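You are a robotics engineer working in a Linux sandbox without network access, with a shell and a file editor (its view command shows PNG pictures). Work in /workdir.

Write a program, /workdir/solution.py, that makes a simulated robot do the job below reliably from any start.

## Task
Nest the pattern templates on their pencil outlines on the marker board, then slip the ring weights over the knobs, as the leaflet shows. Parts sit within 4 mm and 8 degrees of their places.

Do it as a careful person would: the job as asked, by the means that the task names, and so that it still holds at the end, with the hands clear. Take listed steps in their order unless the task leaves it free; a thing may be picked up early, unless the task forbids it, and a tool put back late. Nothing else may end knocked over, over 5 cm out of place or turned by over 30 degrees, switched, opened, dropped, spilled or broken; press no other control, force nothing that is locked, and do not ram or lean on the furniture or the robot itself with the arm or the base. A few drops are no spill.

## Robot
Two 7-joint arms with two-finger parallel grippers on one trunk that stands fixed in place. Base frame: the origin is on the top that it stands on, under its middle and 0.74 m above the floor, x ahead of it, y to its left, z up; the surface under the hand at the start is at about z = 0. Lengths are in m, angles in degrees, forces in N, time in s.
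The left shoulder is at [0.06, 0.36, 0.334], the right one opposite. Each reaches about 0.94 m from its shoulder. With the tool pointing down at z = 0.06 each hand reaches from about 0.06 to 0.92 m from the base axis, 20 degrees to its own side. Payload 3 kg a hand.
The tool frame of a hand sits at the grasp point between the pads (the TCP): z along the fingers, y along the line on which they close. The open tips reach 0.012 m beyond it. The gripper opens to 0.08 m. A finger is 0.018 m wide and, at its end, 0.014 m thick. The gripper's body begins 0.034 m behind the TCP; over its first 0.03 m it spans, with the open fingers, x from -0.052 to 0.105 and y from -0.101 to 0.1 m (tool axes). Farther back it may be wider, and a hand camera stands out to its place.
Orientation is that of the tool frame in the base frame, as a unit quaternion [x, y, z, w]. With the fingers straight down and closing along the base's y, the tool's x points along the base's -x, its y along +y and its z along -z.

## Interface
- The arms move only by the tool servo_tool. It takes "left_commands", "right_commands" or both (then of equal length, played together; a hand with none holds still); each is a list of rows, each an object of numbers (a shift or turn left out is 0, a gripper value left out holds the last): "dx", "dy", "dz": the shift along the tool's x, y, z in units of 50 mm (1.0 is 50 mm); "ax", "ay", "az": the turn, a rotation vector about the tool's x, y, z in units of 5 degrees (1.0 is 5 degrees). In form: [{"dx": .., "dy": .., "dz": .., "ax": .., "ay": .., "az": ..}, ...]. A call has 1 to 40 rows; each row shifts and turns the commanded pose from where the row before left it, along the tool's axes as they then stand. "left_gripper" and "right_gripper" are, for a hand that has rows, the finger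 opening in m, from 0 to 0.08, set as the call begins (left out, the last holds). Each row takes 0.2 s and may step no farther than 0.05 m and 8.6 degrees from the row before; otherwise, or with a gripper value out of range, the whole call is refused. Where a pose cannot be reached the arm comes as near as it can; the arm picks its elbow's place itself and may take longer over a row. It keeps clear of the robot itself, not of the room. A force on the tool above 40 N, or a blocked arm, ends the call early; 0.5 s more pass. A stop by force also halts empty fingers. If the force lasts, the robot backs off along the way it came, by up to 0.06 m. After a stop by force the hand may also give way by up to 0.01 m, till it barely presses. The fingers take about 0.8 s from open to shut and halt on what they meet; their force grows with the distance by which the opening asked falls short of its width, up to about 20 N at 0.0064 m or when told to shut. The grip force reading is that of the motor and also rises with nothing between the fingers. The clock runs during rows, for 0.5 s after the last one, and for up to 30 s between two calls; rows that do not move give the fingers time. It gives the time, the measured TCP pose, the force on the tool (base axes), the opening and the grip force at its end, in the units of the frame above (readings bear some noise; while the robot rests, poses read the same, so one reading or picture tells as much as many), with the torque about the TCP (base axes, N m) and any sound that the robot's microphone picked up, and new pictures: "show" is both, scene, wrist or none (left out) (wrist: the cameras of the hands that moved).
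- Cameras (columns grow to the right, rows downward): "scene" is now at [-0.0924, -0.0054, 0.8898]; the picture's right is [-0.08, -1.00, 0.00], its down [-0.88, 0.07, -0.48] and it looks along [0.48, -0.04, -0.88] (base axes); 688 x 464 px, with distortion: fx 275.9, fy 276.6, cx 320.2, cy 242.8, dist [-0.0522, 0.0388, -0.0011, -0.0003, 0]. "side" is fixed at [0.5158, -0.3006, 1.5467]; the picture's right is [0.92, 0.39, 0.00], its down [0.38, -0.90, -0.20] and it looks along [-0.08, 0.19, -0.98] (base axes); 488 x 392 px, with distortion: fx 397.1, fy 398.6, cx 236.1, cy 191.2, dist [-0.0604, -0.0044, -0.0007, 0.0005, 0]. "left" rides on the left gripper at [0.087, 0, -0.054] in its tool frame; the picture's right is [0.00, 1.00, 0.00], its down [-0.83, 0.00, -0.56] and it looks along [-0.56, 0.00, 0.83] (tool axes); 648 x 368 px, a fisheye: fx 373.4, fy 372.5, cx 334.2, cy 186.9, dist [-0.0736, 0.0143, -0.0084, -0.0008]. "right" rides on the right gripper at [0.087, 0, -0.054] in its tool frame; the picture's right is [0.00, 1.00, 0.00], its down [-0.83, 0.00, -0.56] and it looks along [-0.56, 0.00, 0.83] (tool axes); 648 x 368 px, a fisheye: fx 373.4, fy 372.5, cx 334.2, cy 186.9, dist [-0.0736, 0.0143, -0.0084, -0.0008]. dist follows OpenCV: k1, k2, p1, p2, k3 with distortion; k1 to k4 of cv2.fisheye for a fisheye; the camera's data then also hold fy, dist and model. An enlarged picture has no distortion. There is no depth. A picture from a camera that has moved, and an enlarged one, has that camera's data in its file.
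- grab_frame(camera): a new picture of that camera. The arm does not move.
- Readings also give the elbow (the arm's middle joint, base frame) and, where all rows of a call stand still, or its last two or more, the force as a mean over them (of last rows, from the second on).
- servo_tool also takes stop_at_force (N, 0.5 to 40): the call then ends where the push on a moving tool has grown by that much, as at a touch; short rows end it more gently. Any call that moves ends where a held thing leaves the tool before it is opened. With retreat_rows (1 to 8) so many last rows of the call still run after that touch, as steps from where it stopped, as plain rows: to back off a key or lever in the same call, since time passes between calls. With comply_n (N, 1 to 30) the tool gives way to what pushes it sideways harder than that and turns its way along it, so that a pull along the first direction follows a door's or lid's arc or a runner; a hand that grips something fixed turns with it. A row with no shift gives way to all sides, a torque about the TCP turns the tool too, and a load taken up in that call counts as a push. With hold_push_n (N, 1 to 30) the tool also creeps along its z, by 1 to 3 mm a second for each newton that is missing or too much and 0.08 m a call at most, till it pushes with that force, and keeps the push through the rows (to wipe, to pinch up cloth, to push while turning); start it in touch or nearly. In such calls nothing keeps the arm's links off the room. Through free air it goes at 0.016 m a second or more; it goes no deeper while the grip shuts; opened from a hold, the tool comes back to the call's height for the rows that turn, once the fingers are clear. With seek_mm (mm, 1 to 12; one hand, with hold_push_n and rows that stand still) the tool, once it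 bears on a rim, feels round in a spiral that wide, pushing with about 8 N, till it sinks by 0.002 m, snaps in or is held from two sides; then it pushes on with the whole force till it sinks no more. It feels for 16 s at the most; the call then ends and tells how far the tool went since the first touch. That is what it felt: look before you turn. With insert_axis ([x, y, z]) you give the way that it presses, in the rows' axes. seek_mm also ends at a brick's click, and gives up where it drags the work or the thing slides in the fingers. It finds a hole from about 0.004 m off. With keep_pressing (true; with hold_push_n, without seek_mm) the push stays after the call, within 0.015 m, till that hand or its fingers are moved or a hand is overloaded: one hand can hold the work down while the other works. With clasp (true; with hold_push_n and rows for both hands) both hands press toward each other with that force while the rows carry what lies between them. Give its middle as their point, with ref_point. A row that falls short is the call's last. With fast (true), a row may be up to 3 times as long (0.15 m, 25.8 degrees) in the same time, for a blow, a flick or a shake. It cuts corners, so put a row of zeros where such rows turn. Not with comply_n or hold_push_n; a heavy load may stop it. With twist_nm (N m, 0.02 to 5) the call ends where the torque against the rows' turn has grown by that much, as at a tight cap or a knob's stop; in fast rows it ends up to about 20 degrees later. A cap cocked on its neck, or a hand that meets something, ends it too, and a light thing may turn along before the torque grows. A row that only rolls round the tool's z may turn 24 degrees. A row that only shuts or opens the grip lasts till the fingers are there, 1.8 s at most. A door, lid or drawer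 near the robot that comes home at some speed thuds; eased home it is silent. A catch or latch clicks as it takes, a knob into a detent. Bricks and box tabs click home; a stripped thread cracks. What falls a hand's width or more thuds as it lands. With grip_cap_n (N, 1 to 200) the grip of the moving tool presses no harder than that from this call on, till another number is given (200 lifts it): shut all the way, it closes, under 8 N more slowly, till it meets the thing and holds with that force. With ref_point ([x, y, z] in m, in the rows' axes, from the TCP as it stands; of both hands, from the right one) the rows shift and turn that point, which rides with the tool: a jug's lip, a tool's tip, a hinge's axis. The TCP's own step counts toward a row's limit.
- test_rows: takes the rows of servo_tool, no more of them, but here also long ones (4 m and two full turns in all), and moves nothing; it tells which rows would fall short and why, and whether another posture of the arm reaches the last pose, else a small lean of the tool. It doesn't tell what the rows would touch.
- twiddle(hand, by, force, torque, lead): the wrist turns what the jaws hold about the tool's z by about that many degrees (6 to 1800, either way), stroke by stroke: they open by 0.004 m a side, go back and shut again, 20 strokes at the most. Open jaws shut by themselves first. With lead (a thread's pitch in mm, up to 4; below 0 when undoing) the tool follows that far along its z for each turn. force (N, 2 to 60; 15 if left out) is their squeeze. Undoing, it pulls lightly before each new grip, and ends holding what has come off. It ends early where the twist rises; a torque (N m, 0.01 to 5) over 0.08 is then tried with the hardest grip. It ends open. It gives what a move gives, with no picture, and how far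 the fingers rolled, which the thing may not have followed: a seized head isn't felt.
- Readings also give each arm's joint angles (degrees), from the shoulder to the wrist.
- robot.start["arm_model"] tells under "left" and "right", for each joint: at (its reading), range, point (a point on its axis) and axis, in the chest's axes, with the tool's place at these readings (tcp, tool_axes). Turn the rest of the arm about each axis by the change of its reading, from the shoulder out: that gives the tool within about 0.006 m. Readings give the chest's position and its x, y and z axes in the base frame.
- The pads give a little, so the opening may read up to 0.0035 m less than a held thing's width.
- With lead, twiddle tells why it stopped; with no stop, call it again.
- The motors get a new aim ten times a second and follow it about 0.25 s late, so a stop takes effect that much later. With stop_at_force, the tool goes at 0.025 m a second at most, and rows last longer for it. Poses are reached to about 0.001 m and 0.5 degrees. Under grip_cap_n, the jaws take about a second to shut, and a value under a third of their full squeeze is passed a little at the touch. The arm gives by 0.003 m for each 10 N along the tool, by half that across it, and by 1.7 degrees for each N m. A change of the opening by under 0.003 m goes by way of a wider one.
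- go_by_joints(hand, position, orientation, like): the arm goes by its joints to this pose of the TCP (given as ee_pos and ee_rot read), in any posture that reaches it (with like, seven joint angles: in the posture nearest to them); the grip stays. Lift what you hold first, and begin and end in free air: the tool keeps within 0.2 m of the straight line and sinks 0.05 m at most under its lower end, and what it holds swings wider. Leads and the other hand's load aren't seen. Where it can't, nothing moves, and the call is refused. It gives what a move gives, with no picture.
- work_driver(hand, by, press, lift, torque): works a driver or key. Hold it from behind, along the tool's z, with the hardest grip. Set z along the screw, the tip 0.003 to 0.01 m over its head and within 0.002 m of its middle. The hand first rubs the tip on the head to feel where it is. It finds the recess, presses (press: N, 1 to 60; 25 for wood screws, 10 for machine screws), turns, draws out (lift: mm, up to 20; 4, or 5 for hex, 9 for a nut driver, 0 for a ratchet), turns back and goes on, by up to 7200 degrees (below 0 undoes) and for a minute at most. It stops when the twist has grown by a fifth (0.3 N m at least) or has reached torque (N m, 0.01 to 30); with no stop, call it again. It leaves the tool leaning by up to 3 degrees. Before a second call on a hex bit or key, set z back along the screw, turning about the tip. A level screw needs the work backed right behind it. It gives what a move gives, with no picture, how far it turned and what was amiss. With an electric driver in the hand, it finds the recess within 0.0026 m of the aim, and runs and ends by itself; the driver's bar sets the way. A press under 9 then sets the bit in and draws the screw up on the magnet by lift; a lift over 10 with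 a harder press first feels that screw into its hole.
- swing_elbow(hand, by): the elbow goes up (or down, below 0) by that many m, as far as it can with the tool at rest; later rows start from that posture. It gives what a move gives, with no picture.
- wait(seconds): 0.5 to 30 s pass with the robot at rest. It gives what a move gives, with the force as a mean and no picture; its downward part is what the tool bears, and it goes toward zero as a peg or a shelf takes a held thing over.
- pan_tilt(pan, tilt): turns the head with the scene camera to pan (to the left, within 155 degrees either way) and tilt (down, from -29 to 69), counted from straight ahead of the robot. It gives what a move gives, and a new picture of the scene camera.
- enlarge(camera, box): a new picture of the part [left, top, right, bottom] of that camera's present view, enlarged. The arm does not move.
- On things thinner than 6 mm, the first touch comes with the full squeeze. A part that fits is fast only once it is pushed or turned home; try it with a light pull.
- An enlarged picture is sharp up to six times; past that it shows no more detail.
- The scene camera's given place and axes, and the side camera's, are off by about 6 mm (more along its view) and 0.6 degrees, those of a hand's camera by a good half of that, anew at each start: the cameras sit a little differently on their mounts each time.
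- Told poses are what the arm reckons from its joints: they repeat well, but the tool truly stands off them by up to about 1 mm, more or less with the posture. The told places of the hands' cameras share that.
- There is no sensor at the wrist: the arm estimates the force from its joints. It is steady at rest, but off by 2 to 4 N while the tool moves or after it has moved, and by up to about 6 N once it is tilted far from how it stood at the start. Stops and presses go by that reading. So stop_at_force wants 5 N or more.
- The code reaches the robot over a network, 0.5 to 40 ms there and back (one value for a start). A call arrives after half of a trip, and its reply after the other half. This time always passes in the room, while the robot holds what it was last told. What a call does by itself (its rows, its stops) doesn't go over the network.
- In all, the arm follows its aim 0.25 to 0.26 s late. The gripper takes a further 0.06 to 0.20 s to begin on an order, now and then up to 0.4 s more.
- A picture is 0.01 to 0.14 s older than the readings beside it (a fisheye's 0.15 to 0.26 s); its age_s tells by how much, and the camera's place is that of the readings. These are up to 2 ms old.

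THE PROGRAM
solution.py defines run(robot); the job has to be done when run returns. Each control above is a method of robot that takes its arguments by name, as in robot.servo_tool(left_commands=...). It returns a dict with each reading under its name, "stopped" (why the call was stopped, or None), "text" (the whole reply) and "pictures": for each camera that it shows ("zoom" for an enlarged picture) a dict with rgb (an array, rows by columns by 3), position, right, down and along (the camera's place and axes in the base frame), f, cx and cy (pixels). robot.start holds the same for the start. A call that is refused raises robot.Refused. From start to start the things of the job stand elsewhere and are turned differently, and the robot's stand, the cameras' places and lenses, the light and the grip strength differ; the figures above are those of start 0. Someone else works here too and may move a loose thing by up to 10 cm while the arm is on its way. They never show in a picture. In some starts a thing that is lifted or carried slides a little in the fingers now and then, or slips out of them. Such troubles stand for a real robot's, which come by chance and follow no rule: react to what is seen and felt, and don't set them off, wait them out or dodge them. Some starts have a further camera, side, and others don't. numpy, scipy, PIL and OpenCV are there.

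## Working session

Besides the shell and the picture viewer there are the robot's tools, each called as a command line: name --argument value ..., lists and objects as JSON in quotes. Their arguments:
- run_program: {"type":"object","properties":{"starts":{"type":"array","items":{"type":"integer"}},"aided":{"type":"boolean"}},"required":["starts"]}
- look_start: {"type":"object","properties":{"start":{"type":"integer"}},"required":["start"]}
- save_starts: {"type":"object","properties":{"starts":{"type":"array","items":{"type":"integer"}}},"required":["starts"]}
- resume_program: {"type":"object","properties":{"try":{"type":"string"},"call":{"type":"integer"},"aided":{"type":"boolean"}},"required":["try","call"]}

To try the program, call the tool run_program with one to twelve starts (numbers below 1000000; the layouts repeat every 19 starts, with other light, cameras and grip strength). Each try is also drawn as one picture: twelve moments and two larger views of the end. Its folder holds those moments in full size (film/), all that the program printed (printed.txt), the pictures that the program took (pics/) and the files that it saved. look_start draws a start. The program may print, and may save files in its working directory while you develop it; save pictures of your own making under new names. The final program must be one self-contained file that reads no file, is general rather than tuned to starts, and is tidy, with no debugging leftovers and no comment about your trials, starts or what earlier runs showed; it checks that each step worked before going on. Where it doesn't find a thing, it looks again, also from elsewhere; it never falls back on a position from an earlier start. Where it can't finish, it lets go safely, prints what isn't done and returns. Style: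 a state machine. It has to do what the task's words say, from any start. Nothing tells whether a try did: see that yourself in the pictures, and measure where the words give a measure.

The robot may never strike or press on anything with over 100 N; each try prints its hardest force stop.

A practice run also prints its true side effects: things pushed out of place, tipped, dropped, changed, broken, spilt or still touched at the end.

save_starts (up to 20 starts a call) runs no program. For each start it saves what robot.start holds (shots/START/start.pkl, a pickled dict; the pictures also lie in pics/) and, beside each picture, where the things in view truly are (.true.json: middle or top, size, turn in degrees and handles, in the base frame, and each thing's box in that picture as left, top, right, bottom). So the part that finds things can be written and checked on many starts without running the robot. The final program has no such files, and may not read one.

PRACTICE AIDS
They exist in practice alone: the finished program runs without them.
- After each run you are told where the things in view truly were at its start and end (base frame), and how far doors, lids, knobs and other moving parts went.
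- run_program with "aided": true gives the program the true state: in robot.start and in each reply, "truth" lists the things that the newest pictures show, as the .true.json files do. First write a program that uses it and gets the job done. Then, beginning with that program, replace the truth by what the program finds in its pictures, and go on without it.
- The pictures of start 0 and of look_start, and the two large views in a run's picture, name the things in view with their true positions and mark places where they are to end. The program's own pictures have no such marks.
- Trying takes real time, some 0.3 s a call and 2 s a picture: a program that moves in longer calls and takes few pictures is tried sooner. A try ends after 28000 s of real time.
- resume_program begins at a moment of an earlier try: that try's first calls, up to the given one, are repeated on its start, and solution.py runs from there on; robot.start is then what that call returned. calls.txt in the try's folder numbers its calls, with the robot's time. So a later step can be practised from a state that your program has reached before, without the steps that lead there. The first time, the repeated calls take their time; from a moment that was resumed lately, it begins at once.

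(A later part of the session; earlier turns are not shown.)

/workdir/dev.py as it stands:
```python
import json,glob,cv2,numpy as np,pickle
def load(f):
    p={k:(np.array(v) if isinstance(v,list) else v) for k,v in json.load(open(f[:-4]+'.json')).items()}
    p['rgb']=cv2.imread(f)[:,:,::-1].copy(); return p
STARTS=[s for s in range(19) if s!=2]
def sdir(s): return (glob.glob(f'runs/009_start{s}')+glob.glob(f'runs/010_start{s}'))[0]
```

```bash
cd /workdir && python3 vc.py 023_38 322 329 352 628 && cat src/a_model.py
```

```text
322 seek 0.92 57 61 [ 448.78 -300.27    2.68   -7.22   -0.4    89.87]
329 seek 0.73 58 78 [ 447.21 -304.8     7.21    1.27   -0.24   89.81]
352 seek 0.73 60 81 [ 447.85 -305.26    7.82   -1.12   -0.36   89.48]
628 part 1.0 84 84 [ 445.3  -316.42    6.      0.      0.    -90.39]
"""Nest the pattern templates on the marker board, then slip the ring weights over the knobs.

The hand cameras are calibrated on the board's pencil outlines. Each part is then found, measured
where it lies, in the fingers and in its place, and moved along paths that are checked against a
model of the room. Lengths are in metres and angles in radians; poses are 4 x 4 matrices.
"""
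from dataclasses import dataclass, replace
from enum import Enum, auto
from itertools import product

import cv2
import numpy as np
from scipy.ndimage import gaussian_filter1d
from scipy.sparse.csgraph import dijkstra
from scipy.spatial.distance import cdist
from scipy.spatial.transform import Rotation

MM, DEG = 0.001, np.pi / 180


class Trouble(Exception):
    """A step did not work."""


# ---------------------------------------------------------------------------------------- geometry

def rot(axis, angle):
    """Rotation matrices about the x (0), y (1) or z (2) axis."""
    angle = np.asarray(angle, float)
    matrix = np.zeros(angle.shape + (3, 3))
    i, j = (axis + 1) % 3, (axis + 2) % 3
    matrix[..., axis, axis] = 1
    matrix[..., i, i] = matrix[..., j, j] = np.cos(angle)
    matrix[..., j, i] = np.sin(angle)
    matrix[..., i, j] = -np.sin(angle)
    return matrix


def make_pose(rotation, position=(0, 0, 0)):
    pose = np.zeros(np.shape(rotation)[:-2] + (4, 4))
    pose[..., :3, :3], pose[..., :3, 3], pose[..., 3, 3] = rotation, position, 1
    return pose


def flat_pose(x, y, z=0.0, yaw=0.0):
    return make_pose(rot(2, yaw), (x, y, z))


def hand_down(yaw, lean):
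    """The tool pointing down with its camera toward yaw and its top leaning away from the camera."""
    return make_pose(rot(2, yaw) @ rot(1, -np.asarray(lean)) @ np.diag([1.0, -1, -1]))


def nudge(change):
    """The poses given by shifts along, and then turns about, x, y and z."""
    change = np.asarray(change)
    return make_pose(rot(0, change[..., 3]) @ rot(1, change[..., 4]) @ rot(2, change[..., 5]), change[..., :3])


def raised(pose, height):
    return flat_pose(0, 0, height) @ pose


def apply(pose, points):
    return points @ np.swapaxes(pose[..., :3, :3], -1, -2) + pose[..., None, :3, 3]


def at_height(points, z):
    return np.concatenate([points, np.full(np.shape(points)[:-1] + (1,), z)], -1)


def yaw_of(pose):
    return np.arctan2(pose[1, 0] - pose[0, 1], pose[0, 0] + pose[1, 1])


def tilt_of(pose):
    return np.arccos(np.clip(pose[2, 2], -1, 1))


def difference(a, b):
    """The distance and the angle between two poses."""
    angle = np.arccos(np.clip((np.sum(a[:3, :3] * b[:3, :3]) - 1) / 2, -1, 1))
    return np.linalg.norm(a[:3, 3] - b[:3, 3]), angle


def unit(vectors):
    return vectors / np.maximum(np.linalg.norm(vectors, axis=-1, keepdims=True), 1e-12)


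def ramp(value, zero, one):
    return np.clip((value - zero) / (one - zero), 0, 1)


def rectangle(half_x, half_y):
    return np.array([(half_x, half_y), (-half_x, half_y), (-half_x, -half_y), (half_x, -half_y)])


def circle(radius, count=24):
    angles = np.arange(count) * 2 * np.pi / count
    return radius * np.c_[np.cos(angles), np.sin(angles)]


def border_points(outline, spacing):
    """Points along a counter-clockwise outline, and the outward normals there."""
    points, normals = [], []
    for a, b in zip(outline, np.roll(outline, -1, 0)):
        count = max(1, round(np.linalg.norm(b - a) / spacing))
        points.append(a + (b - a) * (np.arange(count)[:, None] + 0.5) / count)
        normals.append(np.tile(unit(b - a)[::-1] * (1, -1), (count, 1)))
    return np.vstack(points), np.vstack(normals)


def distance_outside(outline, points):
    """The distance of each point from an outline, negative inside it."""
    contour = (outline / MM).astype(np.float32)
    return -MM * np.array([cv2.pointPolygonTest(contour, (p[0] / MM, p[1] / MM), True) for p in points])


# --------------------------------------------------------------------------- the parts and the job

@dataclass(frozen=True, eq=False)
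class Kind:
    """A kind of part. Its frame is on its underside, on the axis of the knob or bore."""
    name: str
    colour: str
    outline: np.ndarray
    grip_width: float = 14 * MM
    thickness: float = 4 * MM
    height: float = 30 * MM
    symmetry: int = 1

    @property
    def radius(self):
        return np.linalg.norm(self.outline, axis=1).max()

    def misfit(self, a, b):
        """How far apart the corners of the part lie in two poses, seen from above."""
        corners = at_height(self.outline, 0)
        return np.linalg.norm((apply(a, corners) - apply(b, corners))[:, :2], axis=1).max()


def millimetres(*points):
    return np.array(points, float) * MM


FLAP = Kind("pocket flap", "tan", millimetres(
    (67.5, 29.5), (-67.5, 29.5), (-67.5, -1.3), (-38, -29.5), (38, -29.5), (67.5, -1.3)))
PLACKET = Kind("placket", "tan", millimetres((-85, 20), (-85, -20), (68, -20), (85, 0), (68, 20)))
VENT = Kind("vent gusset", "orange", millimetres((9, 26), (-18, 0), (9, -26)), grip_width=10 * MM)
DIAMOND = Kind("diamond gusset", "orange", circle(27 * MM, 4), symmetry=4)
CUFF = Kind("cuff", "blue", millimetres((90, 30), (-90, 30), (-90, -18), (-78, -30), (78, -30), (90, -18)))
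TAB = Kind("sleeve tab", "blue", millimetres((57, 20), (-59, 20), (-42, 0), (-59, -20), (57, -20)))
ZIP = Kind("zip guard", "blue", millimetres(*(circle(1)[:13] * (45, 38) - (0, 8)), (-45, -30), (45, -30)))
RING = Kind("ring weight", "black", circle(20.6 * MM, 80), 42 * MM, 14 * MM, 14 * MM, symmetry=36)
KINDS = (FLAP, PLACKET, VENT, DIAMOND, CUFF, TAB, ZIP, RING)

BOARD_OUTSIDE, BOARD_INSIDE = rectangle(0.1502, 0.1262), rectangle(0.1383, 0.1143)
PAPER_Z, FRAME_Z = 8.8 * MM, 13 * MM
TRAY_OUTSIDE, TRAY_FLOOR_Z, TRAY_RIM_Z, TRAY_RIM_WIDTH = rectangle(0.135, 0.160), 6 * MM, 12 * MM, 8 * MM
LEAFLET_FOOT, LEAFLET_HEIGHT, LEAFLET_SLOPE = rectangle(0.1, 0.21) + (0.1, 0), 0.265, 60 * DEG

# The leaflet's steps: kind, x and y of the knob in mm and turn in degrees, the board's ruler at -y.
LEAFLET_STEPS = (
    ((FLAP, -68.5, -82.5, 180), (FLAP, 68.5, -82.5, 180)),
    ((VENT, -127, -52, 180), (VENT, 127, -52, 0), (DIAMOND, 0, -52, 0)),
    ((FLAP, -68.5, -21.5, 0), (FLAP, 68.5, -21.5, 0)),
    ((ZIP, 91, 40, 0), (CUFF, -46, 40, 0)),
    ((TAB, 79, 92, 0), (PLACKET, -51, 92, 0)),
    ((RING, -68.5, -82.5, 0), (RING, 68.5, -82.5, 0), (RING, -68.5, -21.5, 0), (RING, 68.5, -21.5, 0),
     (RING, -46, 40, 0)),
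)


@dataclass(eq=False)
class Part:
    kind: Kind
    pose: np.ndarray
    certainty: float = 1.0

    def plate(self, z=None):
        return apply(self.pose, at_height(self.kind.outline, self.kind.thickness if z is None else z))

    def handle(self):
        """Points round the top and the foot of what the fingers hold: the knob, or the whole ring."""
        rim = circle(self.kind.grip_width / 2, 16)
        foot = 0 if self.kind is RING else self.kind.thickness
        return apply(self.pose, np.vstack([at_height(rim, self.kind.height), at_height(rim, foot)]))

    def surroundings(self, margin):
        return apply(self.pose, at_height(self.kind.outline + margin * unit(self.kind.outline), 0))

    def overlaps(self, outline):
        own, other = self.plate()[:, :2], outline[:, :2]
        return min(distance_outside(a, border_points(b, 5 * MM)[0]).min() for a, b in ((own, other), (other, own))) < -3 * MM

    def lies_on(self, other):
        return self.pose[2, 3] > other.pose[2, 3] + MM and self.overlaps(other.plate())


@dataclass(eq=False)
class Slot:
    """A place on the board and, once it is filled, the measured pose of its part; both in the board's frame."""
    kind: Kind
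    pose: np.ndarray
    step: int
    seat: np.ndarray = None


def leaflet_slots():
    return [Slot(kind, flat_pose(x * MM, y * MM, PAPER_Z + FLAP.thickness * (kind is RING), turn * DEG), step)
            for step, entries in enumerate(LEAFLET_STEPS, 2) for kind, x, y, turn in entries]
```

View /tmp/a.png

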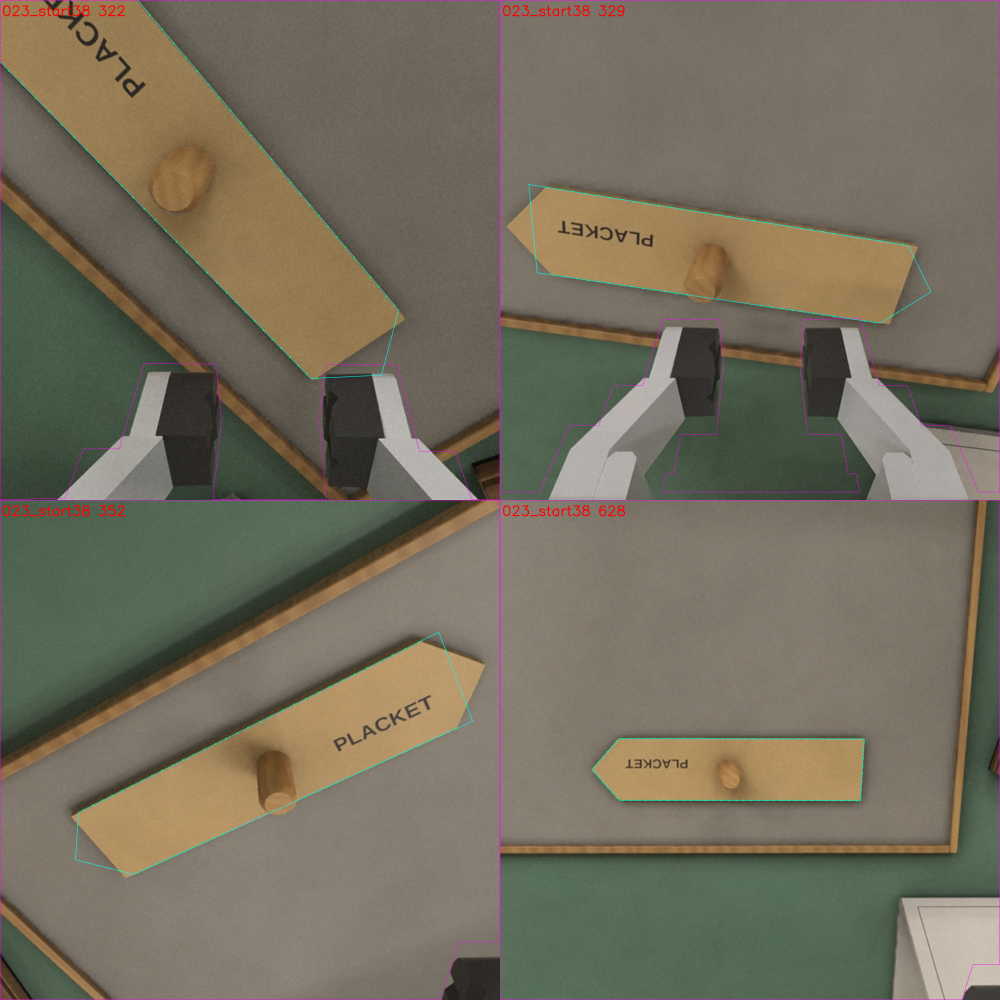

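```bash
cd /workdir && cat src/b_vision.py
```

```text
# ------------------------------------------------------------------------------------------ vision

CAMERA_ON_TOOL = make_pose(rot(1, -34.2 * DEG) @ rot(2, 90 * DEG), (0.087, 0, -0.054))
MAT_WARMTH, MAT_GREENNESS = -0.07, 0.22


def finger_boxes(width):
    """The fingers and the front of the gripper's body, as ranges of x, y and z in the tool frame."""
    boxes = [((-0.024, 0.024), (-0.103, 0.103), (-0.06, -0.035))]
    for sign in (1, -1):
        for inner, outer, z in ((0, 0.0145, (-0.009, 0.011)), (0.009, 0.021, (-0.018, -0.009)),
                                (0.011, 0.027, (-0.036, -0.018))):
            boxes.append(((-0.0095, 0.0095), (sign * (width / 2 + inner), sign * (width / 2 + outer)), z))
    return boxes


class Camera:
    """A hand camera: its lens, and how it truly sits and tints compared with what is told."""

    def __init__(self, picture):
        self.lens = picture
        self.mount = np.eye(4)
        self.stretch = np.ones(2)
        self.calibrated = False
        self.tint = None

    def box_around(self, points):
        """A box of the fisheye picture whose square enlargement holds these points of the camera's frame."""
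        lens = self.lens
        slopes = np.clip(points[:, :2] / np.maximum(points[:, 2:], 0.01), -1, (1, 0.65))
        middle = np.clip((slopes.min(0) + slopes.max(0)) / 2, (-1, -0.38), (1, 0.38))
        half = max(np.abs(slopes - middle).max(), 0.12)
        middle[0] = np.clip(middle[0], half - 1, 1 - half)
        ends = middle + [(-half, 0), (half, 0)]
        angle = np.arctan(np.linalg.norm(ends, axis=1, keepdims=True))
        bent = angle * (1 + sum(k * angle ** (2 * i + 2) for i, k in enumerate(lens["dist"])))
        columns, rows = (unit(ends) * bent * lens["f"] + (lens["cx"], lens["cy"])).T
        box = (columns[0], rows.mean() - 12, columns[1], rows.mean() + 12)
        return np.clip(box, 0, lens["rgb"].shape[1::-1] * 2).astype(int).tolist()

    def wide_box(self):
        lens = self.lens
        half = np.array([0.78, 0.34]) * lens["f"]
        return [int(v) for sign in (-1, 1) for v in (lens["cx"], lens["cy"]) + sign * half]


class View:
    """An enlarged picture of a hand camera, as layers of warmth, greenness and brightness."""

    def __init__(self, picture, camera, tool_position, finger_width):
        self.camera = camera
        axes = Rotation.from_matrix(np.c_[picture["right"], picture["down"], picture["along"]]).as_matrix()
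        self.tool = make_pose(axes @ CAMERA_ON_TOOL[:3, :3].T, tool_position)
        self.focal, self.centre = picture["f"], np.array([picture["cx"], picture["cy"]])
        middle = (np.array(picture["rgb"].shape[1::-1]) / 2 - self.centre) / self.focal
        self.depth = self.pose[2, 3] / max(-axes[2] @ (*middle, 1), 0.3)
        self.pixel_size = self.depth / self.focal
        red, green, blue = cv2.split(np.log(cv2.GaussianBlur(picture["rgb"].astype(np.float32), (0, 0), 0.7) + 3))
        self.layers = cv2.merge([red - blue, green - (red + blue) / 2, (red + green + blue) / 3])
        if camera.tint is None:
            mat = self.layers[(self.layers[..., 1] > 0.13) & (np.abs(self.layers[..., 0]) < 0.3)]
            if len(mat) < 0.03 * red.size:
                raise Trouble("the table is not in view")
            camera.tint = np.median(mat, 0)[:2] - (MAT_WARMTH, MAT_GREENNESS)
        self.layers[..., :2] -= camera.tint
        self.clear = np.ones(red.shape, np.uint8)
        margin = (0.4 * MM if camera.calibrated else 8 * MM) * np.array([-1, 1])
        for box in finger_boxes(finger_width):
            self.blank(self.clear, apply(self.tool, np.array(list(product(*(np.sort(box) + margin))))))

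    @property
    def pose(self):
        return self.tool @ CAMERA_ON_TOOL @ self.camera.mount

    def local(self, points):
        pose = self.pose
        return (points - pose[:3, 3]) @ pose[:3, :3] * (*self.camera.stretch, 1)

    def project(self, points):
        local = self.local(points)
        return local[..., :2] / np.maximum(local[..., 2:], 5 * MM) * self.focal + self.centre

    def blank(self, mask, points):
        """Clear the part of a mask that a convex body covers."""
        if (self.local(points)[:, 2] > 5 * MM).all():
            cv2.fillConvexPoly(mask, cv2.convexHull(np.round(self.project(points)).astype(np.int32)), 0)

    def sample(self, points, ignore=()):
        """The layers at a grid of points, and which points are in view and not on an ignored body."""
        mask = self.clear.copy()
        for body in ignore:
            self.blank(mask, body)
        pixels = self.project(points).astype(np.float32)
        return (cv2.remap(self.layers, pixels, None, cv2.INTER_LINEAR, borderMode=cv2.BORDER_REPLICATE),
                cv2.remap(mask, pixels, None, cv2.INTER_NEAREST) > 0)

    def onto_level(self, point, z):
        """The point at this height that the camera sees in line with the given one."""
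        eye = self.pose[:3, 3]
        return eye + (point - eye) * (z - eye[2]) / (point[2] - eye[2])


def likeness(colour, layers):
    """How much each sample looks like a colour, from 0 to 1."""
    warmth, greenness = layers[..., 0], layers[..., 1]
    if colour == "blue":
        return ramp(warmth, -0.22, -0.42)
    if colour == "tan":
        return ramp(warmth, 0.25, 0.4) * ramp(warmth, 1.0, 0.85)
    if colour == "orange":
        return ramp(warmth, 0.68, 0.92)
    if colour == "wood":
        return ramp(warmth, 0.15, 0.35)
    if colour == "not green":
        return 1 - likeness("green", layers)
    if colour == "green":
        return ramp(greenness, 0.09, 0.15) * ramp(np.abs(warmth - MAT_WARMTH), 0.28, 0.18)
    return ramp(greenness, 0.16, 0.1) * ramp(np.abs(warmth), 0.38, 0.26)


class TopView:
    """A square of a plane as the views show it from above; columns run along its x, rows along its y."""

    def __init__(self, views, middle, half, cell, plane=np.eye(4), ignore=()):
        steps = np.arange(-round(half / cell), round(half / cell) + 1) * cell
        self.cell, self.plane = cell, plane
        self.points = np.stack(np.meshgrid(middle[0] + steps, middle[1] + steps), -1)
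        self.samples = [view.sample(apply(plane, at_height(self.points, 0)), ignore) for view in views]
        self.seen = np.any([seen for _, seen in self.samples], 0)

    def colour(self, colour):
        maps = []
        for layers, seen in self.samples:
            like, brightness = likeness(colour, layers), np.ascontiguousarray(layers[..., 2])
            if colour == "black":
                brightness = brightness + layers[..., 1] * 2 / 3
                around = cv2.morphologyEx(brightness, cv2.MORPH_CLOSE, np.ones((round(0.07 / self.cell),) * 2))
                like = like * ramp(around - brightness, 0.3, 0.45)
            elif colour == "white":
                mat = np.median(brightness[seen & (likeness("green", layers) > 0.9)])
                like = like * ramp(brightness - mat, 0.25, 0.5)
            maps.append(like * seen)
        return np.max(maps, 0).astype(np.float32)

    def inside(self, outline):
        corners = np.round((outline[:, :2] - self.points[0, 0]) / self.cell * 16).astype(np.int32)
        return cv2.fillPoly(np.zeros(self.seen.shape, np.uint8), [corners], 1, shift=4) > 0

    def disc(self, diameter):
        return cv2.getStructuringElement(cv2.MORPH_ELLIPSE, (round(diameter / self.cell) | 1,) * 2)

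    def blobs(self, mask, least_width):
        """The points of each patch of a mask that is at least so wide."""
        mask = cv2.morphologyEx(mask.astype(np.uint8), cv2.MORPH_OPEN, self.disc(least_width))
        count, labels = cv2.connectedComponents(mask)
        return [self.points[labels == label] for label in range(1, count)]

    def match(self, outline, yaws, bands, allowed=True):
        """The best score and pose for an outline; bands are (map, from, to) by distance outside it."""
        reach = round((np.linalg.norm(outline, axis=1).max() + max(b[2] for b in bands)) / self.cell) + 2
        best = (-np.inf, None)
        for yaw in yaws:
            corners = np.round((outline @ rot(2, yaw)[:2, :2].T / self.cell + reach) * 16).astype(np.int32)
            shape = cv2.fillPoly(np.zeros((2 * reach + 1,) * 2, np.uint8), [corners], 1, shift=4)
            outside = self.cell * (cv2.distanceTransform(1 - shape, cv2.DIST_L2, 3)
                                   - cv2.distanceTransform(shape, cv2.DIST_L2, 3) + shape)
            score = 0
            for layer, low, high in bands:
                band = ((outside >= low) & (outside <= high)).astype(np.float32)
                score = score + cv2.filter2D(layer, -1, band / band.sum(), borderType=cv2.BORDER_CONSTANT)
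            score = np.where(allowed, score, -np.inf)
            peak = np.unravel_index(np.argmax(score), score.shape)
            if score[peak] > best[0]:
                best = (float(score[peak]), self.plane @ flat_pose(*self.points[peak], 0, yaw))
        return best


def solve(residuals, spreads, scale, guess=0.0):
    """Robust least squares for a change whose terms are expected to stay within their spreads."""
    change, spreads = np.zeros(len(spreads)) + guess, np.maximum(spreads, 1e-7)
    for _ in range(4):
        error = residuals(change)
        slopes = np.stack([residuals(change + step) - error for step in np.eye(len(change)) * 1e-6], 1) / 1e-6
        weights = 1 / (1 + (error / scale) ** 2) ** 2 / max(scale, 0.8 * MM) ** 2
        change -= np.linalg.solve(slopes.T * weights @ slopes + np.diag(spreads ** -2.0),
                                  slopes.T @ (weights * error) + change / spreads ** 2)
    return change


@dataclass
class Sighting:
    """Points of a model, each seen in a plane through the camera, and how many were looked for."""
    points: np.ndarray
    planes: np.ndarray
    sought: int

    def __add__(self, other):
        return Sighting(np.vstack([self.points, other.points]), np.vstack([self.planes, other.planes]),
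                        self.sought + other.sought)

    def errors(self, view, pose):
        return np.sum(view.local(apply(pose, self.points)) * self.planes, 1)

    def support(self, view, pose):
        """The share of the points in view that were seen where this pose puts them."""
        tolerance = max(0.6 * MM, 1.2 * view.pixel_size)
        return np.sum(np.abs(self.errors(view, pose)) < tolerance) / max(self.sought, 16)


class Scan:
    """Profiles of a view across the edges of a model."""
    BLUR = 2.0

    def __init__(self, view, pose, points, normals, reach, ignore):
        self.view, self.points, self.reach = view, points, reach
        self.step = np.clip(view.pixel_size / 2, 0.12 * MM, 0.5 * MM)
        count = round((reach + 3 * MM) / self.step)
        self.offsets = np.arange(-count, count + 1) * self.step
        self.world, self.across = apply(pose, points), normals @ pose[:3, :2].T
        self.along = np.cross(pose[:3, 2], self.across)
        lines = self.world[:, None] + self.offsets[:, None] * self.across[:, None]
        strips = np.vstack([lines + shift * self.along[:, None] for shift in (-0.6 * MM, 0, 0.6 * MM)])
        layers, seen = view.sample(strips, ignore)
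        self.layers, self.seen = np.mean(np.split(layers, 3), 0), np.all(np.split(seen, 3), 0)
        self.smooth = gaussian_filter1d(self.layers, self.BLUR, axis=1)
        self.slope = gaussian_filter1d(self.layers, self.BLUR, axis=1, order=1) * 3.5 * self.BLUR

    def contrast(self, darkening):
        """The strength of the edge at each sample; a step to a darker shade counts only where asked."""
        warmth, greenness, shade = np.moveaxis(self.slope, -1, 0)
        return np.sqrt(warmth ** 2 + 2 * greenness ** 2 + 0.5 * shade ** 2 * (np.reshape(darkening, (-1, 1)) | (shade > 0)))

    def sighting(self, response, least, plates):
        """Take each profile's strongest peak of the response, the nearer the better."""
        rows = np.arange(len(response))
        wanted = self.seen[:, np.abs(self.offsets) < MM].all(1)
        wanted &= self.view.local(self.world)[:, 2] < 1.6 * self.view.depth
        wanted[wanted] = ~behind(self.view, self.world[wanted], plates)
        peaks = (response >= np.roll(response, 1, 1)) & (response >= np.roll(response, -1, 1)) & self.seen
        merit = response * peaks * np.maximum(1 - (self.offsets / self.reach) ** 2, 0) * (response > least)
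        best = np.clip(np.argmax(merit, 1), 1, len(self.offsets) - 2)
        before, top, after = (response[rows, best + i] for i in (-1, 0, 1))
        offset = self.offsets[best] + self.step * (after - before) / np.maximum(4 * top - 2 * (before + after), 1e-6)
        found = self.world + offset[:, None] * self.across
        planes = unit(np.cross(self.view.local(found), self.view.local(found + self.along * MM)))
        good = wanted & (merit[rows, best] > 0)
        return Sighting(self.points[good], planes[good], int(wanted.sum()))


def inward(profiles, samples=6):
    """For each sample of the profiles, the value that lies so many samples farther in."""
    return np.roll(profiles, samples, 1)


def behind(view, points, plates):
    """Which points the camera cannot see for one of these level plates."""
    eye, hidden = view.pose[:3, 3], np.zeros(len(points), bool)
    for plate in plates:
        share = (plate[:, 2].mean() - points[:, 2]) / (eye[2] - points[:, 2])
        crossing = (points + share[:, None] * (eye - points))[:, :2]
        near = (share > 0) & (np.abs(crossing - plate[:, :2].mean(0)) < np.ptp(plate[:, :2], axis=0)).all(1)
        hidden[near] |= distance_outside(plate[:, :2], crossing[near]) < 0.6 * MM
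    return hidden


def edge_points(view, pose, outline):
    """Points along an outline, the normals there, and how wide a wall of unit height looks from the camera."""
    points, normals = border_points(outline, np.clip(np.ptp(outline) / 36, MM, 6 * MM))
    eye = np.linalg.solve(pose, view.pose)[:3, 3]
    return points, normals, np.sum((eye[:2] - points) * normals, 1) / eye[2]


def sight_rim(view, pose, outline, height, colour, reach, plates=(), ignore=()):
    """Find the silhouette of a frame or tray: the foot of the walls in view, the top of the others."""
    points, normals, walls = edge_points(view, pose, outline)
    scan = Scan(view, pose, np.c_[points, height * (walls < 0)], normals, reach, ignore)
    like = likeness(colour, scan.smooth)
    return scan.sighting(scan.contrast(walls < 0) * inward(like) * (1 - 0.6 * inward(like, -6)), 0.07, plates)


def sight_part(view, pose, part, reach, plates, ignore):
    """Find a part's edges: its shade darkens where its top face ends, its hue changes at its silhouette."""
    kind = part.kind
    points, normals, walls = edge_points(view, pose @ part.pose, kind.outline)
    top, rim = (Scan(view, pose, apply(part.pose, np.c_[points, kind.thickness * up]), normals @ part.pose[:2, :2].T,
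                     reach, ignore) for up in (np.ones(len(points)), walls < 0))
    within = (top.offsets < -MM) & top.seen & (likeness(kind.colour, top.smooth) > 0.5)
    if not within.any():
        return top.sighting(0.0 * within, 1, plates)
    paint = np.median(top.smooth[within], 0)
    spread = np.array([0.12 + 0.2 * abs(paint[0]), 0.07 + 0.03 * abs(paint[0]), 0.8 if kind.colour == "orange" else 0.5])
    face = ramp(np.linalg.norm((top.smooth - paint) / spread, axis=-1), 1.3, 0.7)
    top_hue, rim_hue = (ramp(np.linalg.norm(((scan.smooth - paint) / spread)[..., :2], axis=-1), 1.5, 0.7)
                        for scan in (top, rim))
    if kind.colour == "black":
        rim_hue = np.maximum(rim_hue, ramp(rim.smooth[..., 2] - paint[2], 0.4, 0.1))
    wide_wall = ramp(walls * kind.thickness / top.step, 3, 8)[:, None]
    response = (np.maximum(-top.slope[..., 2], 0) * (1 - wide_wall * (1 - inward(top_hue, -4)))
                + 0.7 * rim.contrast(False) * inward(rim_hue) * (1 - 0.5 * inward(rim_hue, -6)))
    return top.sighting(response * np.minimum(inward(face), inward(face, round(2.5 * MM / top.step))), 0.04, plates)


class Pencil:
    """The pencil outlines: points on them, and how far the next line runs beside each."""

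    def __init__(self):
        outlines = [Part(slot.kind, slot.pose).plate(0)[:, :2] for slot in leaflet_slots() if slot.kind is not RING]
        rows = []
        for outline in outlines:
            points, normals = border_points(outline, 5 * MM)
            gap = np.min([distance_outside(other, points) for other in outlines if other is not outline], 0)
            plain = ((gap < 3 * MM) | (gap > 5 * MM)) & (distance_outside(BOARD_INSIDE, points) < -8 * MM)
            rows.append(np.c_[points, normals, gap][plain])
        rows = np.vstack(rows)
        self.points, self.normals, self.gaps = at_height(rows[:, :2], PAPER_Z), rows[:, 2:4], rows[:, 4]

    def sight(self, view, pose, reach, plates, ignore):
        scan = Scan(view, pose, self.points, self.normals, reach, ignore)
        blur = 2.0
        dark = np.maximum(gaussian_filter1d(scan.layers[..., 2], blur, axis=1, order=2), 0) * 3 * blur ** 2
        dark *= likeness("white", scan.layers)
        beside = np.array([np.interp(scan.offsets + gap * (gap < 3 * MM), scan.offsets, row)
                           for row, gap in zip(dark, self.gaps)])
        return scan.sighting(np.sqrt(dark * beside), 0.04, plates)


def track(view, start, sight, spreads, reaches):
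    """Refine a pose by its edges, sought within shrinking reaches; gives the pose and its support."""
    change = np.zeros(6)
    for reach in reaches:
        sighting = sight(start @ nudge(change), reach)
        if len(sighting.points) < 6:
            return start, 0.0
        change = solve(lambda c: sighting.errors(view, start @ nudge(c)), spreads, reach / 2.5, change)
    return start @ nudge(change), sighting.support(view, start @ nudge(change))


# How far a pose may be from its guess, along and about its x, y and z; and the reaches to seek its edges in.
LEVEL = (0.02, 0.02, 0, 0, 0, 20 * DEG)
NEARLY_LEVEL = (0.02, 0.02, 0.01, 0.4 * DEG, 0.4 * DEG, 20 * DEG)
STEADY = (2 * MM, 2 * MM, 0.4 * MM, 0.2 * DEG, 0.2 * DEG, 2 * DEG)
SHIFTED = (7 * MM, 7 * MM, 0.01 * MM, 0.01 * DEG, 0.01 * DEG, 12 * DEG)
PROPPED = (6 * MM, 6 * MM, 5 * MM, 14 * DEG, 14 * DEG, 12 * DEG)
GRIPPED = (0.6 * MM, 0.15 * MM, 0.2 * MM, 0.1 * DEG, 0.2 * DEG, 2 * DEG)
SLID = (3 * MM, 0.3 * MM, 4 * MM, 0.2 * DEG, 12 * DEG, 20 * DEG)
ROUGH = millimetres(18, 12, 8, 5, 3, 2, 1.2)
COARSE, FINE = ROUGH[2:], ROUGH[4:]


def best_of(results):
    return max(results, key=lambda result: result[1])


def pivot_of(view, part, spreads):
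    """The frame on a part that the spreads are taken in; if it is held, y runs from finger to finger."""
    tool = np.linalg.solve(part.pose, view.tool)
    return flat_pose(0, 0, tool[2, 3], np.arctan2(-tool[0, 1], tool[1, 1])) if spreads in (GRIPPED, SLID) else np.eye(4)


def track_part(view, part, spreads, reaches, others=()):
    """Refine the pose of a part among others; gives the pose and its support."""
    kind, pivot = part.kind, pivot_of(view, part, spreads)
    plates = [other.plate() for other in others if other.kind is not RING]
    handles, model = [other.handle() for other in others], Part(kind, np.linalg.inv(pivot))

    def sight(pose, reach):
        own = [] if kind is RING else [Part(kind, pose @ model.pose).handle()]
        return sight_part(view, pose, model, reach, plates, handles + own)

    pose, support = track(view, part.pose @ pivot, sight, np.array(spreads) * (1, 1, 1, 1, 1, kind is not RING), reaches)
    return pose @ model.pose, support


def face_share(view, part, others=()):
    """How much of what is in view of a part's top face has the part's colour."""
    kind = part.kind
    border = border_points(kind.outline, 4 * MM)[0]
    points = apply(part.pose, at_height(np.vstack([0.85 * border, 0.6 * border]), kind.thickness))
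    layers, seen = view.sample(points[None], [other.handle() for other in [*others, part][:len(others) + (kind is not RING)]])
    seen = seen[0] & ~behind(view, points, [other.plate() for other in others])
    return np.sum(likeness(kind.colour, layers[0, seen]) > 0.3) / max(seen.sum(), 1)


def seek_part(view, part, spreads, others=()):
    """Find a part that is too far off for its edges to be tracked: the best of many guesses are varied again and again."""
    kind, pivot, random = part.kind, pivot_of(view, part, spreads), np.random.default_rng(0)
    points, normals = border_points(kind.outline[::1 + len(kind.outline) // 20], np.ptp(kind.outline) / 14)
    results = []
    for breadth in (0.4, 0.7, 1.0, 1.5):
        changes = random.normal(0, spreads, (1500, 6)) * breadth
        for band in millimetres(4, 3, 2.5, 2, 1.5, 1):
            poses = part.pose @ pivot @ nudge(changes) @ np.linalg.inv(pivot)
            hidden = (np.linalg.inv(poses) @ view.pose[:, 3])[:, :2] @ normals.T < np.sum(points * normals, 1)
            inner, seen = view.sample(apply(poses, at_height(points - band * normals, kind.thickness)))
            outer, also_seen = view.sample(apply(poses, at_height(points + band * normals, 0))
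                                           + kind.thickness * hidden[..., None] * poses[:, None, :3, 2])
            edge = ramp(np.linalg.norm((inner - outer) * (1, 2, 0.5), axis=-1), 0.05, 0.25)
            scores = np.where(seen & also_seen, likeness(kind.colour, inner) * edge, 0.4).mean(1)
            order = np.argsort(0.003 * np.sum((changes / spreads) ** 2, 1) - scores)
            scatter = np.minimum(0.6 * band / np.repeat([1, min(kind.radius, 0.04)], 3), np.array(spreads) / 2)
            changes = np.repeat(changes[order[:30]], 30, 0) + random.normal(0, scatter, (900, 6))
        pose, support = track_part(view, Part(kind, poses[order[0]]), spreads, FINE, others)
        results.append((pose, support - 0.03 * breadth))
    return best_of(results)


class Board:
    """The marker board, measured by its frame, its pencil outlines and the templates on them."""

    def __init__(self):
        self.pencil, self.slots, self.pose = Pencil(), leaflet_slots(), None

    def outline(self, scale=1.0):
        return apply(self.pose, at_height(BOARD_OUTSIDE * scale, 0))

    def parts(self, pose):
        return [Part(slot.kind, pose @ slot.seat) for slot in self.slots if slot.seat is not None]

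    def target(self, slot):
        """Where to aim a slot's part: a ring round the knob as that stands, a template clear of its neighbours."""
        plates = [part for part in self.parts(np.eye(4)) if part.kind is not RING]
        if slot.kind is RING:
            shifts = [(plate.pose - slot.pose)[:2, 3] for plate in plates if difference(plate.pose, slot.pose)[0] < 0.01]
            return flat_pose(*sum(shifts, np.zeros(2))) @ slot.pose

        def merit(shift):
            own = Part(slot.kind, slot.pose).plate()[:, :2] + shift
            gaps = [1.5 * MM, -distance_outside(BOARD_INSIDE, own).max()]
            for other in (plate.plate()[:, :2] for plate in plates):
                gaps += [distance_outside(other, own).min(), distance_outside(own, other).min()]
            return min(gaps) - 0.3 * np.linalg.norm(shift)

        return flat_pose(*max(product(np.linspace(-1.2, 1.2, 9) * MM, repeat=2), key=merit)) @ slot.pose

    def sight(self, view, pose, reach, others):
        parts = self.parts(pose) + list(others)
        plates = [part.plate(z) for part in parts for z in (0.5 * MM, None)]
        handles = [part.handle() for part in parts]
        sighting = sight_rim(view, pose, BOARD_OUTSIDE, FRAME_Z, "not green", reach, plates, handles)
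        if reach < 9 * MM:
            sighting += self.pencil.sight(view, pose, reach, plates, handles)
            for part in self.parts(np.eye(4)):
                if part.kind is not RING:
                    sighting += sight_part(view, pose, part, reach, plates[len(plates) - 2 * len(others):], handles)
        return sighting

    def track(self, view, pose, spreads, reaches, others=()):
        return track(view, pose, lambda p, reach: self.sight(view, p, reach, others), spreads, reaches)

    def seek(self, view, guesses):
        """The board's pose and its support, tracked from rough guesses and, if need be, from round about them."""
        best = (None, -1.0)
        for shift, guess in product([(0, 0), *circle(0.01, 6)], guesses):
            best = best_of([best, self.track(view, flat_pose(*shift) @ guess, NEARLY_LEVEL, ROUGH)])
            if best[1] > 0.7:
                break
        return best

    def calibrate(self, views, poses):
        """Fit a camera's mount so that all its views show one level board; gives its pose and the error."""
        camera = views[0].camera
        sightings = [self.pencil.sight(view, pose, 1.2 * MM, (), ()) for view, pose in zip(views, poses)]
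        board, mount, stretch = flat_pose(*poses[0][:2, 3], 0, yaw_of(poses[0])), camera.mount, camera.stretch

        def errors(change):
            camera.mount, camera.stretch = mount @ nudge(change), stretch * (1 + change[12:])
            return np.concatenate([s.errors(v, board @ nudge(change[6:12])) for v, s in zip(views, sightings)])

        for scale in millimetres(50, 1, 0.4):
            change = solve(errors, np.r_[[0.01] * 3, [DEG] * 3, LEVEL, 0.003, 0.003], scale)
            error = np.median(np.abs(errors(change)))
            board, mount, stretch = board @ nudge(change[6:12]), camera.mount, camera.stretch
        return board, error


def find_table(top):
    """The pose of the table's middle, its x toward the far wall, and the table's half size."""
    patches = [blob for blob in top.blobs(top.colour("green") > 0.6, 0.016) if len(blob) * top.cell ** 2 > 0.004]
    if not patches:
        raise Trouble("the table is not in view")
    middle, size, angle = cv2.minAreaRect(np.vstack(patches).astype(np.float32))
    quarters = round(angle / 90)
    return flat_pose(*middle, 0, (angle - 90 * quarters) * DEG), np.roll(size, quarters) / 2


def find_board(top, on_table, begun):
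    """The rough pose of the board, bare or with the job begun on it; it may still be half a turn out."""
    covering = np.max([top.colour(colour) for colour in ("white", "wood", "blue")[:3 if begun else 1]], 0)
    bands = [(covering * on_table, -0.1, -0.016), (top.colour("wood") * on_table, -0.01, 0)]
    score, pose = top.match(BOARD_OUTSIDE, np.arange(0, 180, 2) * DEG, bands)
    if score < 1.2:
        raise Trouble("the marker board is not in view")
    return pose


def find_leaflet(views, top, table, free):
    """The pose of the middle of the leaflet's front edge: first by its foot, then by its sloping face."""
    green = top.colour("green")
    bands = [((top.colour("white") - green) * free, -0.05, 0), (green, 0.002, 0.01)]
    score, foot = top.match(LEAFLET_FOOT * (0.6, 1), yaw_of(table) + np.arange(-30, 31, 1) * DEG, bands)
    if score < 0.5:
        raise Trouble("the leaflet is not in view")
    face = TopView(views, (0, 0), 0.34, 2 * MM, foot @ make_pose(rot(1, -LEAFLET_SLOPE)))
    strip = (face.points[0, :, 0] > 0.012) & (face.points[0, :, 0] < 0.04)
    mat = face.colour("green")[:, strip].mean(1)
    covered = np.convolve(0.5 - mat, np.ones(round(np.ptp(LEAFLET_FOOT[:, 1]) / face.cell) + 1), "same")
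    return foot @ flat_pose(0, face.points[covered > covered.max() - 0.5, 0, 1].mean())


def find_trays(views, top, free):
    """The outlines of the trays."""
    trays, rim, floor = [], top.colour("wood"), 1 - top.colour("green")
    for _ in range(2):
        bands = [(floor * free, -0.2, 0), (rim * free, -0.01, 0.002), (-floor * free, 0.008, 0.016)]
        score, pose = top.match(TRAY_OUTSIDE, np.arange(0, 180, 2) * DEG, bands)
        if score < 0.9:
            break
        view = min(views, key=lambda v: np.linalg.norm(v.pose[:2, 3] - pose[:2, 3]))
        outline = TRAY_OUTSIDE
        for reach in millimetres(14, 5):
            seen = sight_rim(view, pose, outline, TRAY_RIM_Z, "wood", reach)
            change = solve(lambda c: seen.errors(view, pose @ nudge(c) @ np.diag([1 + c[6], 1 + c[7], 1, 1])),
                           np.r_[LEVEL, 0.02, 0.02], reach / 2)
            pose, outline = pose @ nudge(change), outline * (1 + change[6:])
        trays.append(apply(pose, at_height(outline, 0))[:, :2])
        free = free & ~top.inside(trays[-1])
    return trays


def recognise(view, kinds, middle, radius, others=()):
    """The part of one of these kinds that best matches what lies near a point, with its score."""
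    cell = 1.5 * MM if max(kind.radius for kind in kinds) > 0.04 else MM
    best = (0.0, None)
    for kind in kinds:
        top = TopView([view], middle, radius + kind.radius + 0.03, cell, flat_pose(0, 0, 3 * MM + kind.thickness))
        taken = np.zeros_like(top.seen)
        for other in others:
            if other.kind.colour == kind.colour:
                taken |= top.inside(other.plate())
        like = top.colour(kind.colour)
        inside = np.where(top.seen, like * np.where(taken, 0.4, 1), 0.4).astype(np.float32)
        around = np.where(top.seen & ~taken, -like, -0.2).astype(np.float32)
        yaws = np.arange(0, 360 / kind.symmetry - 5, 6) * DEG
        near = np.linalg.norm(top.points - middle[:2], axis=-1) < radius
        bands = [(inside / 2, -0.1, 0), (inside / 2, -5 * MM, 0), (around, 2 * MM, 7 * MM)]
        score, pose = top.match(kind.outline, yaws, bands, near)
        if score > best[0]:
            best = (score, Part(kind, raised(pose, -kind.thickness)))
    return best
```

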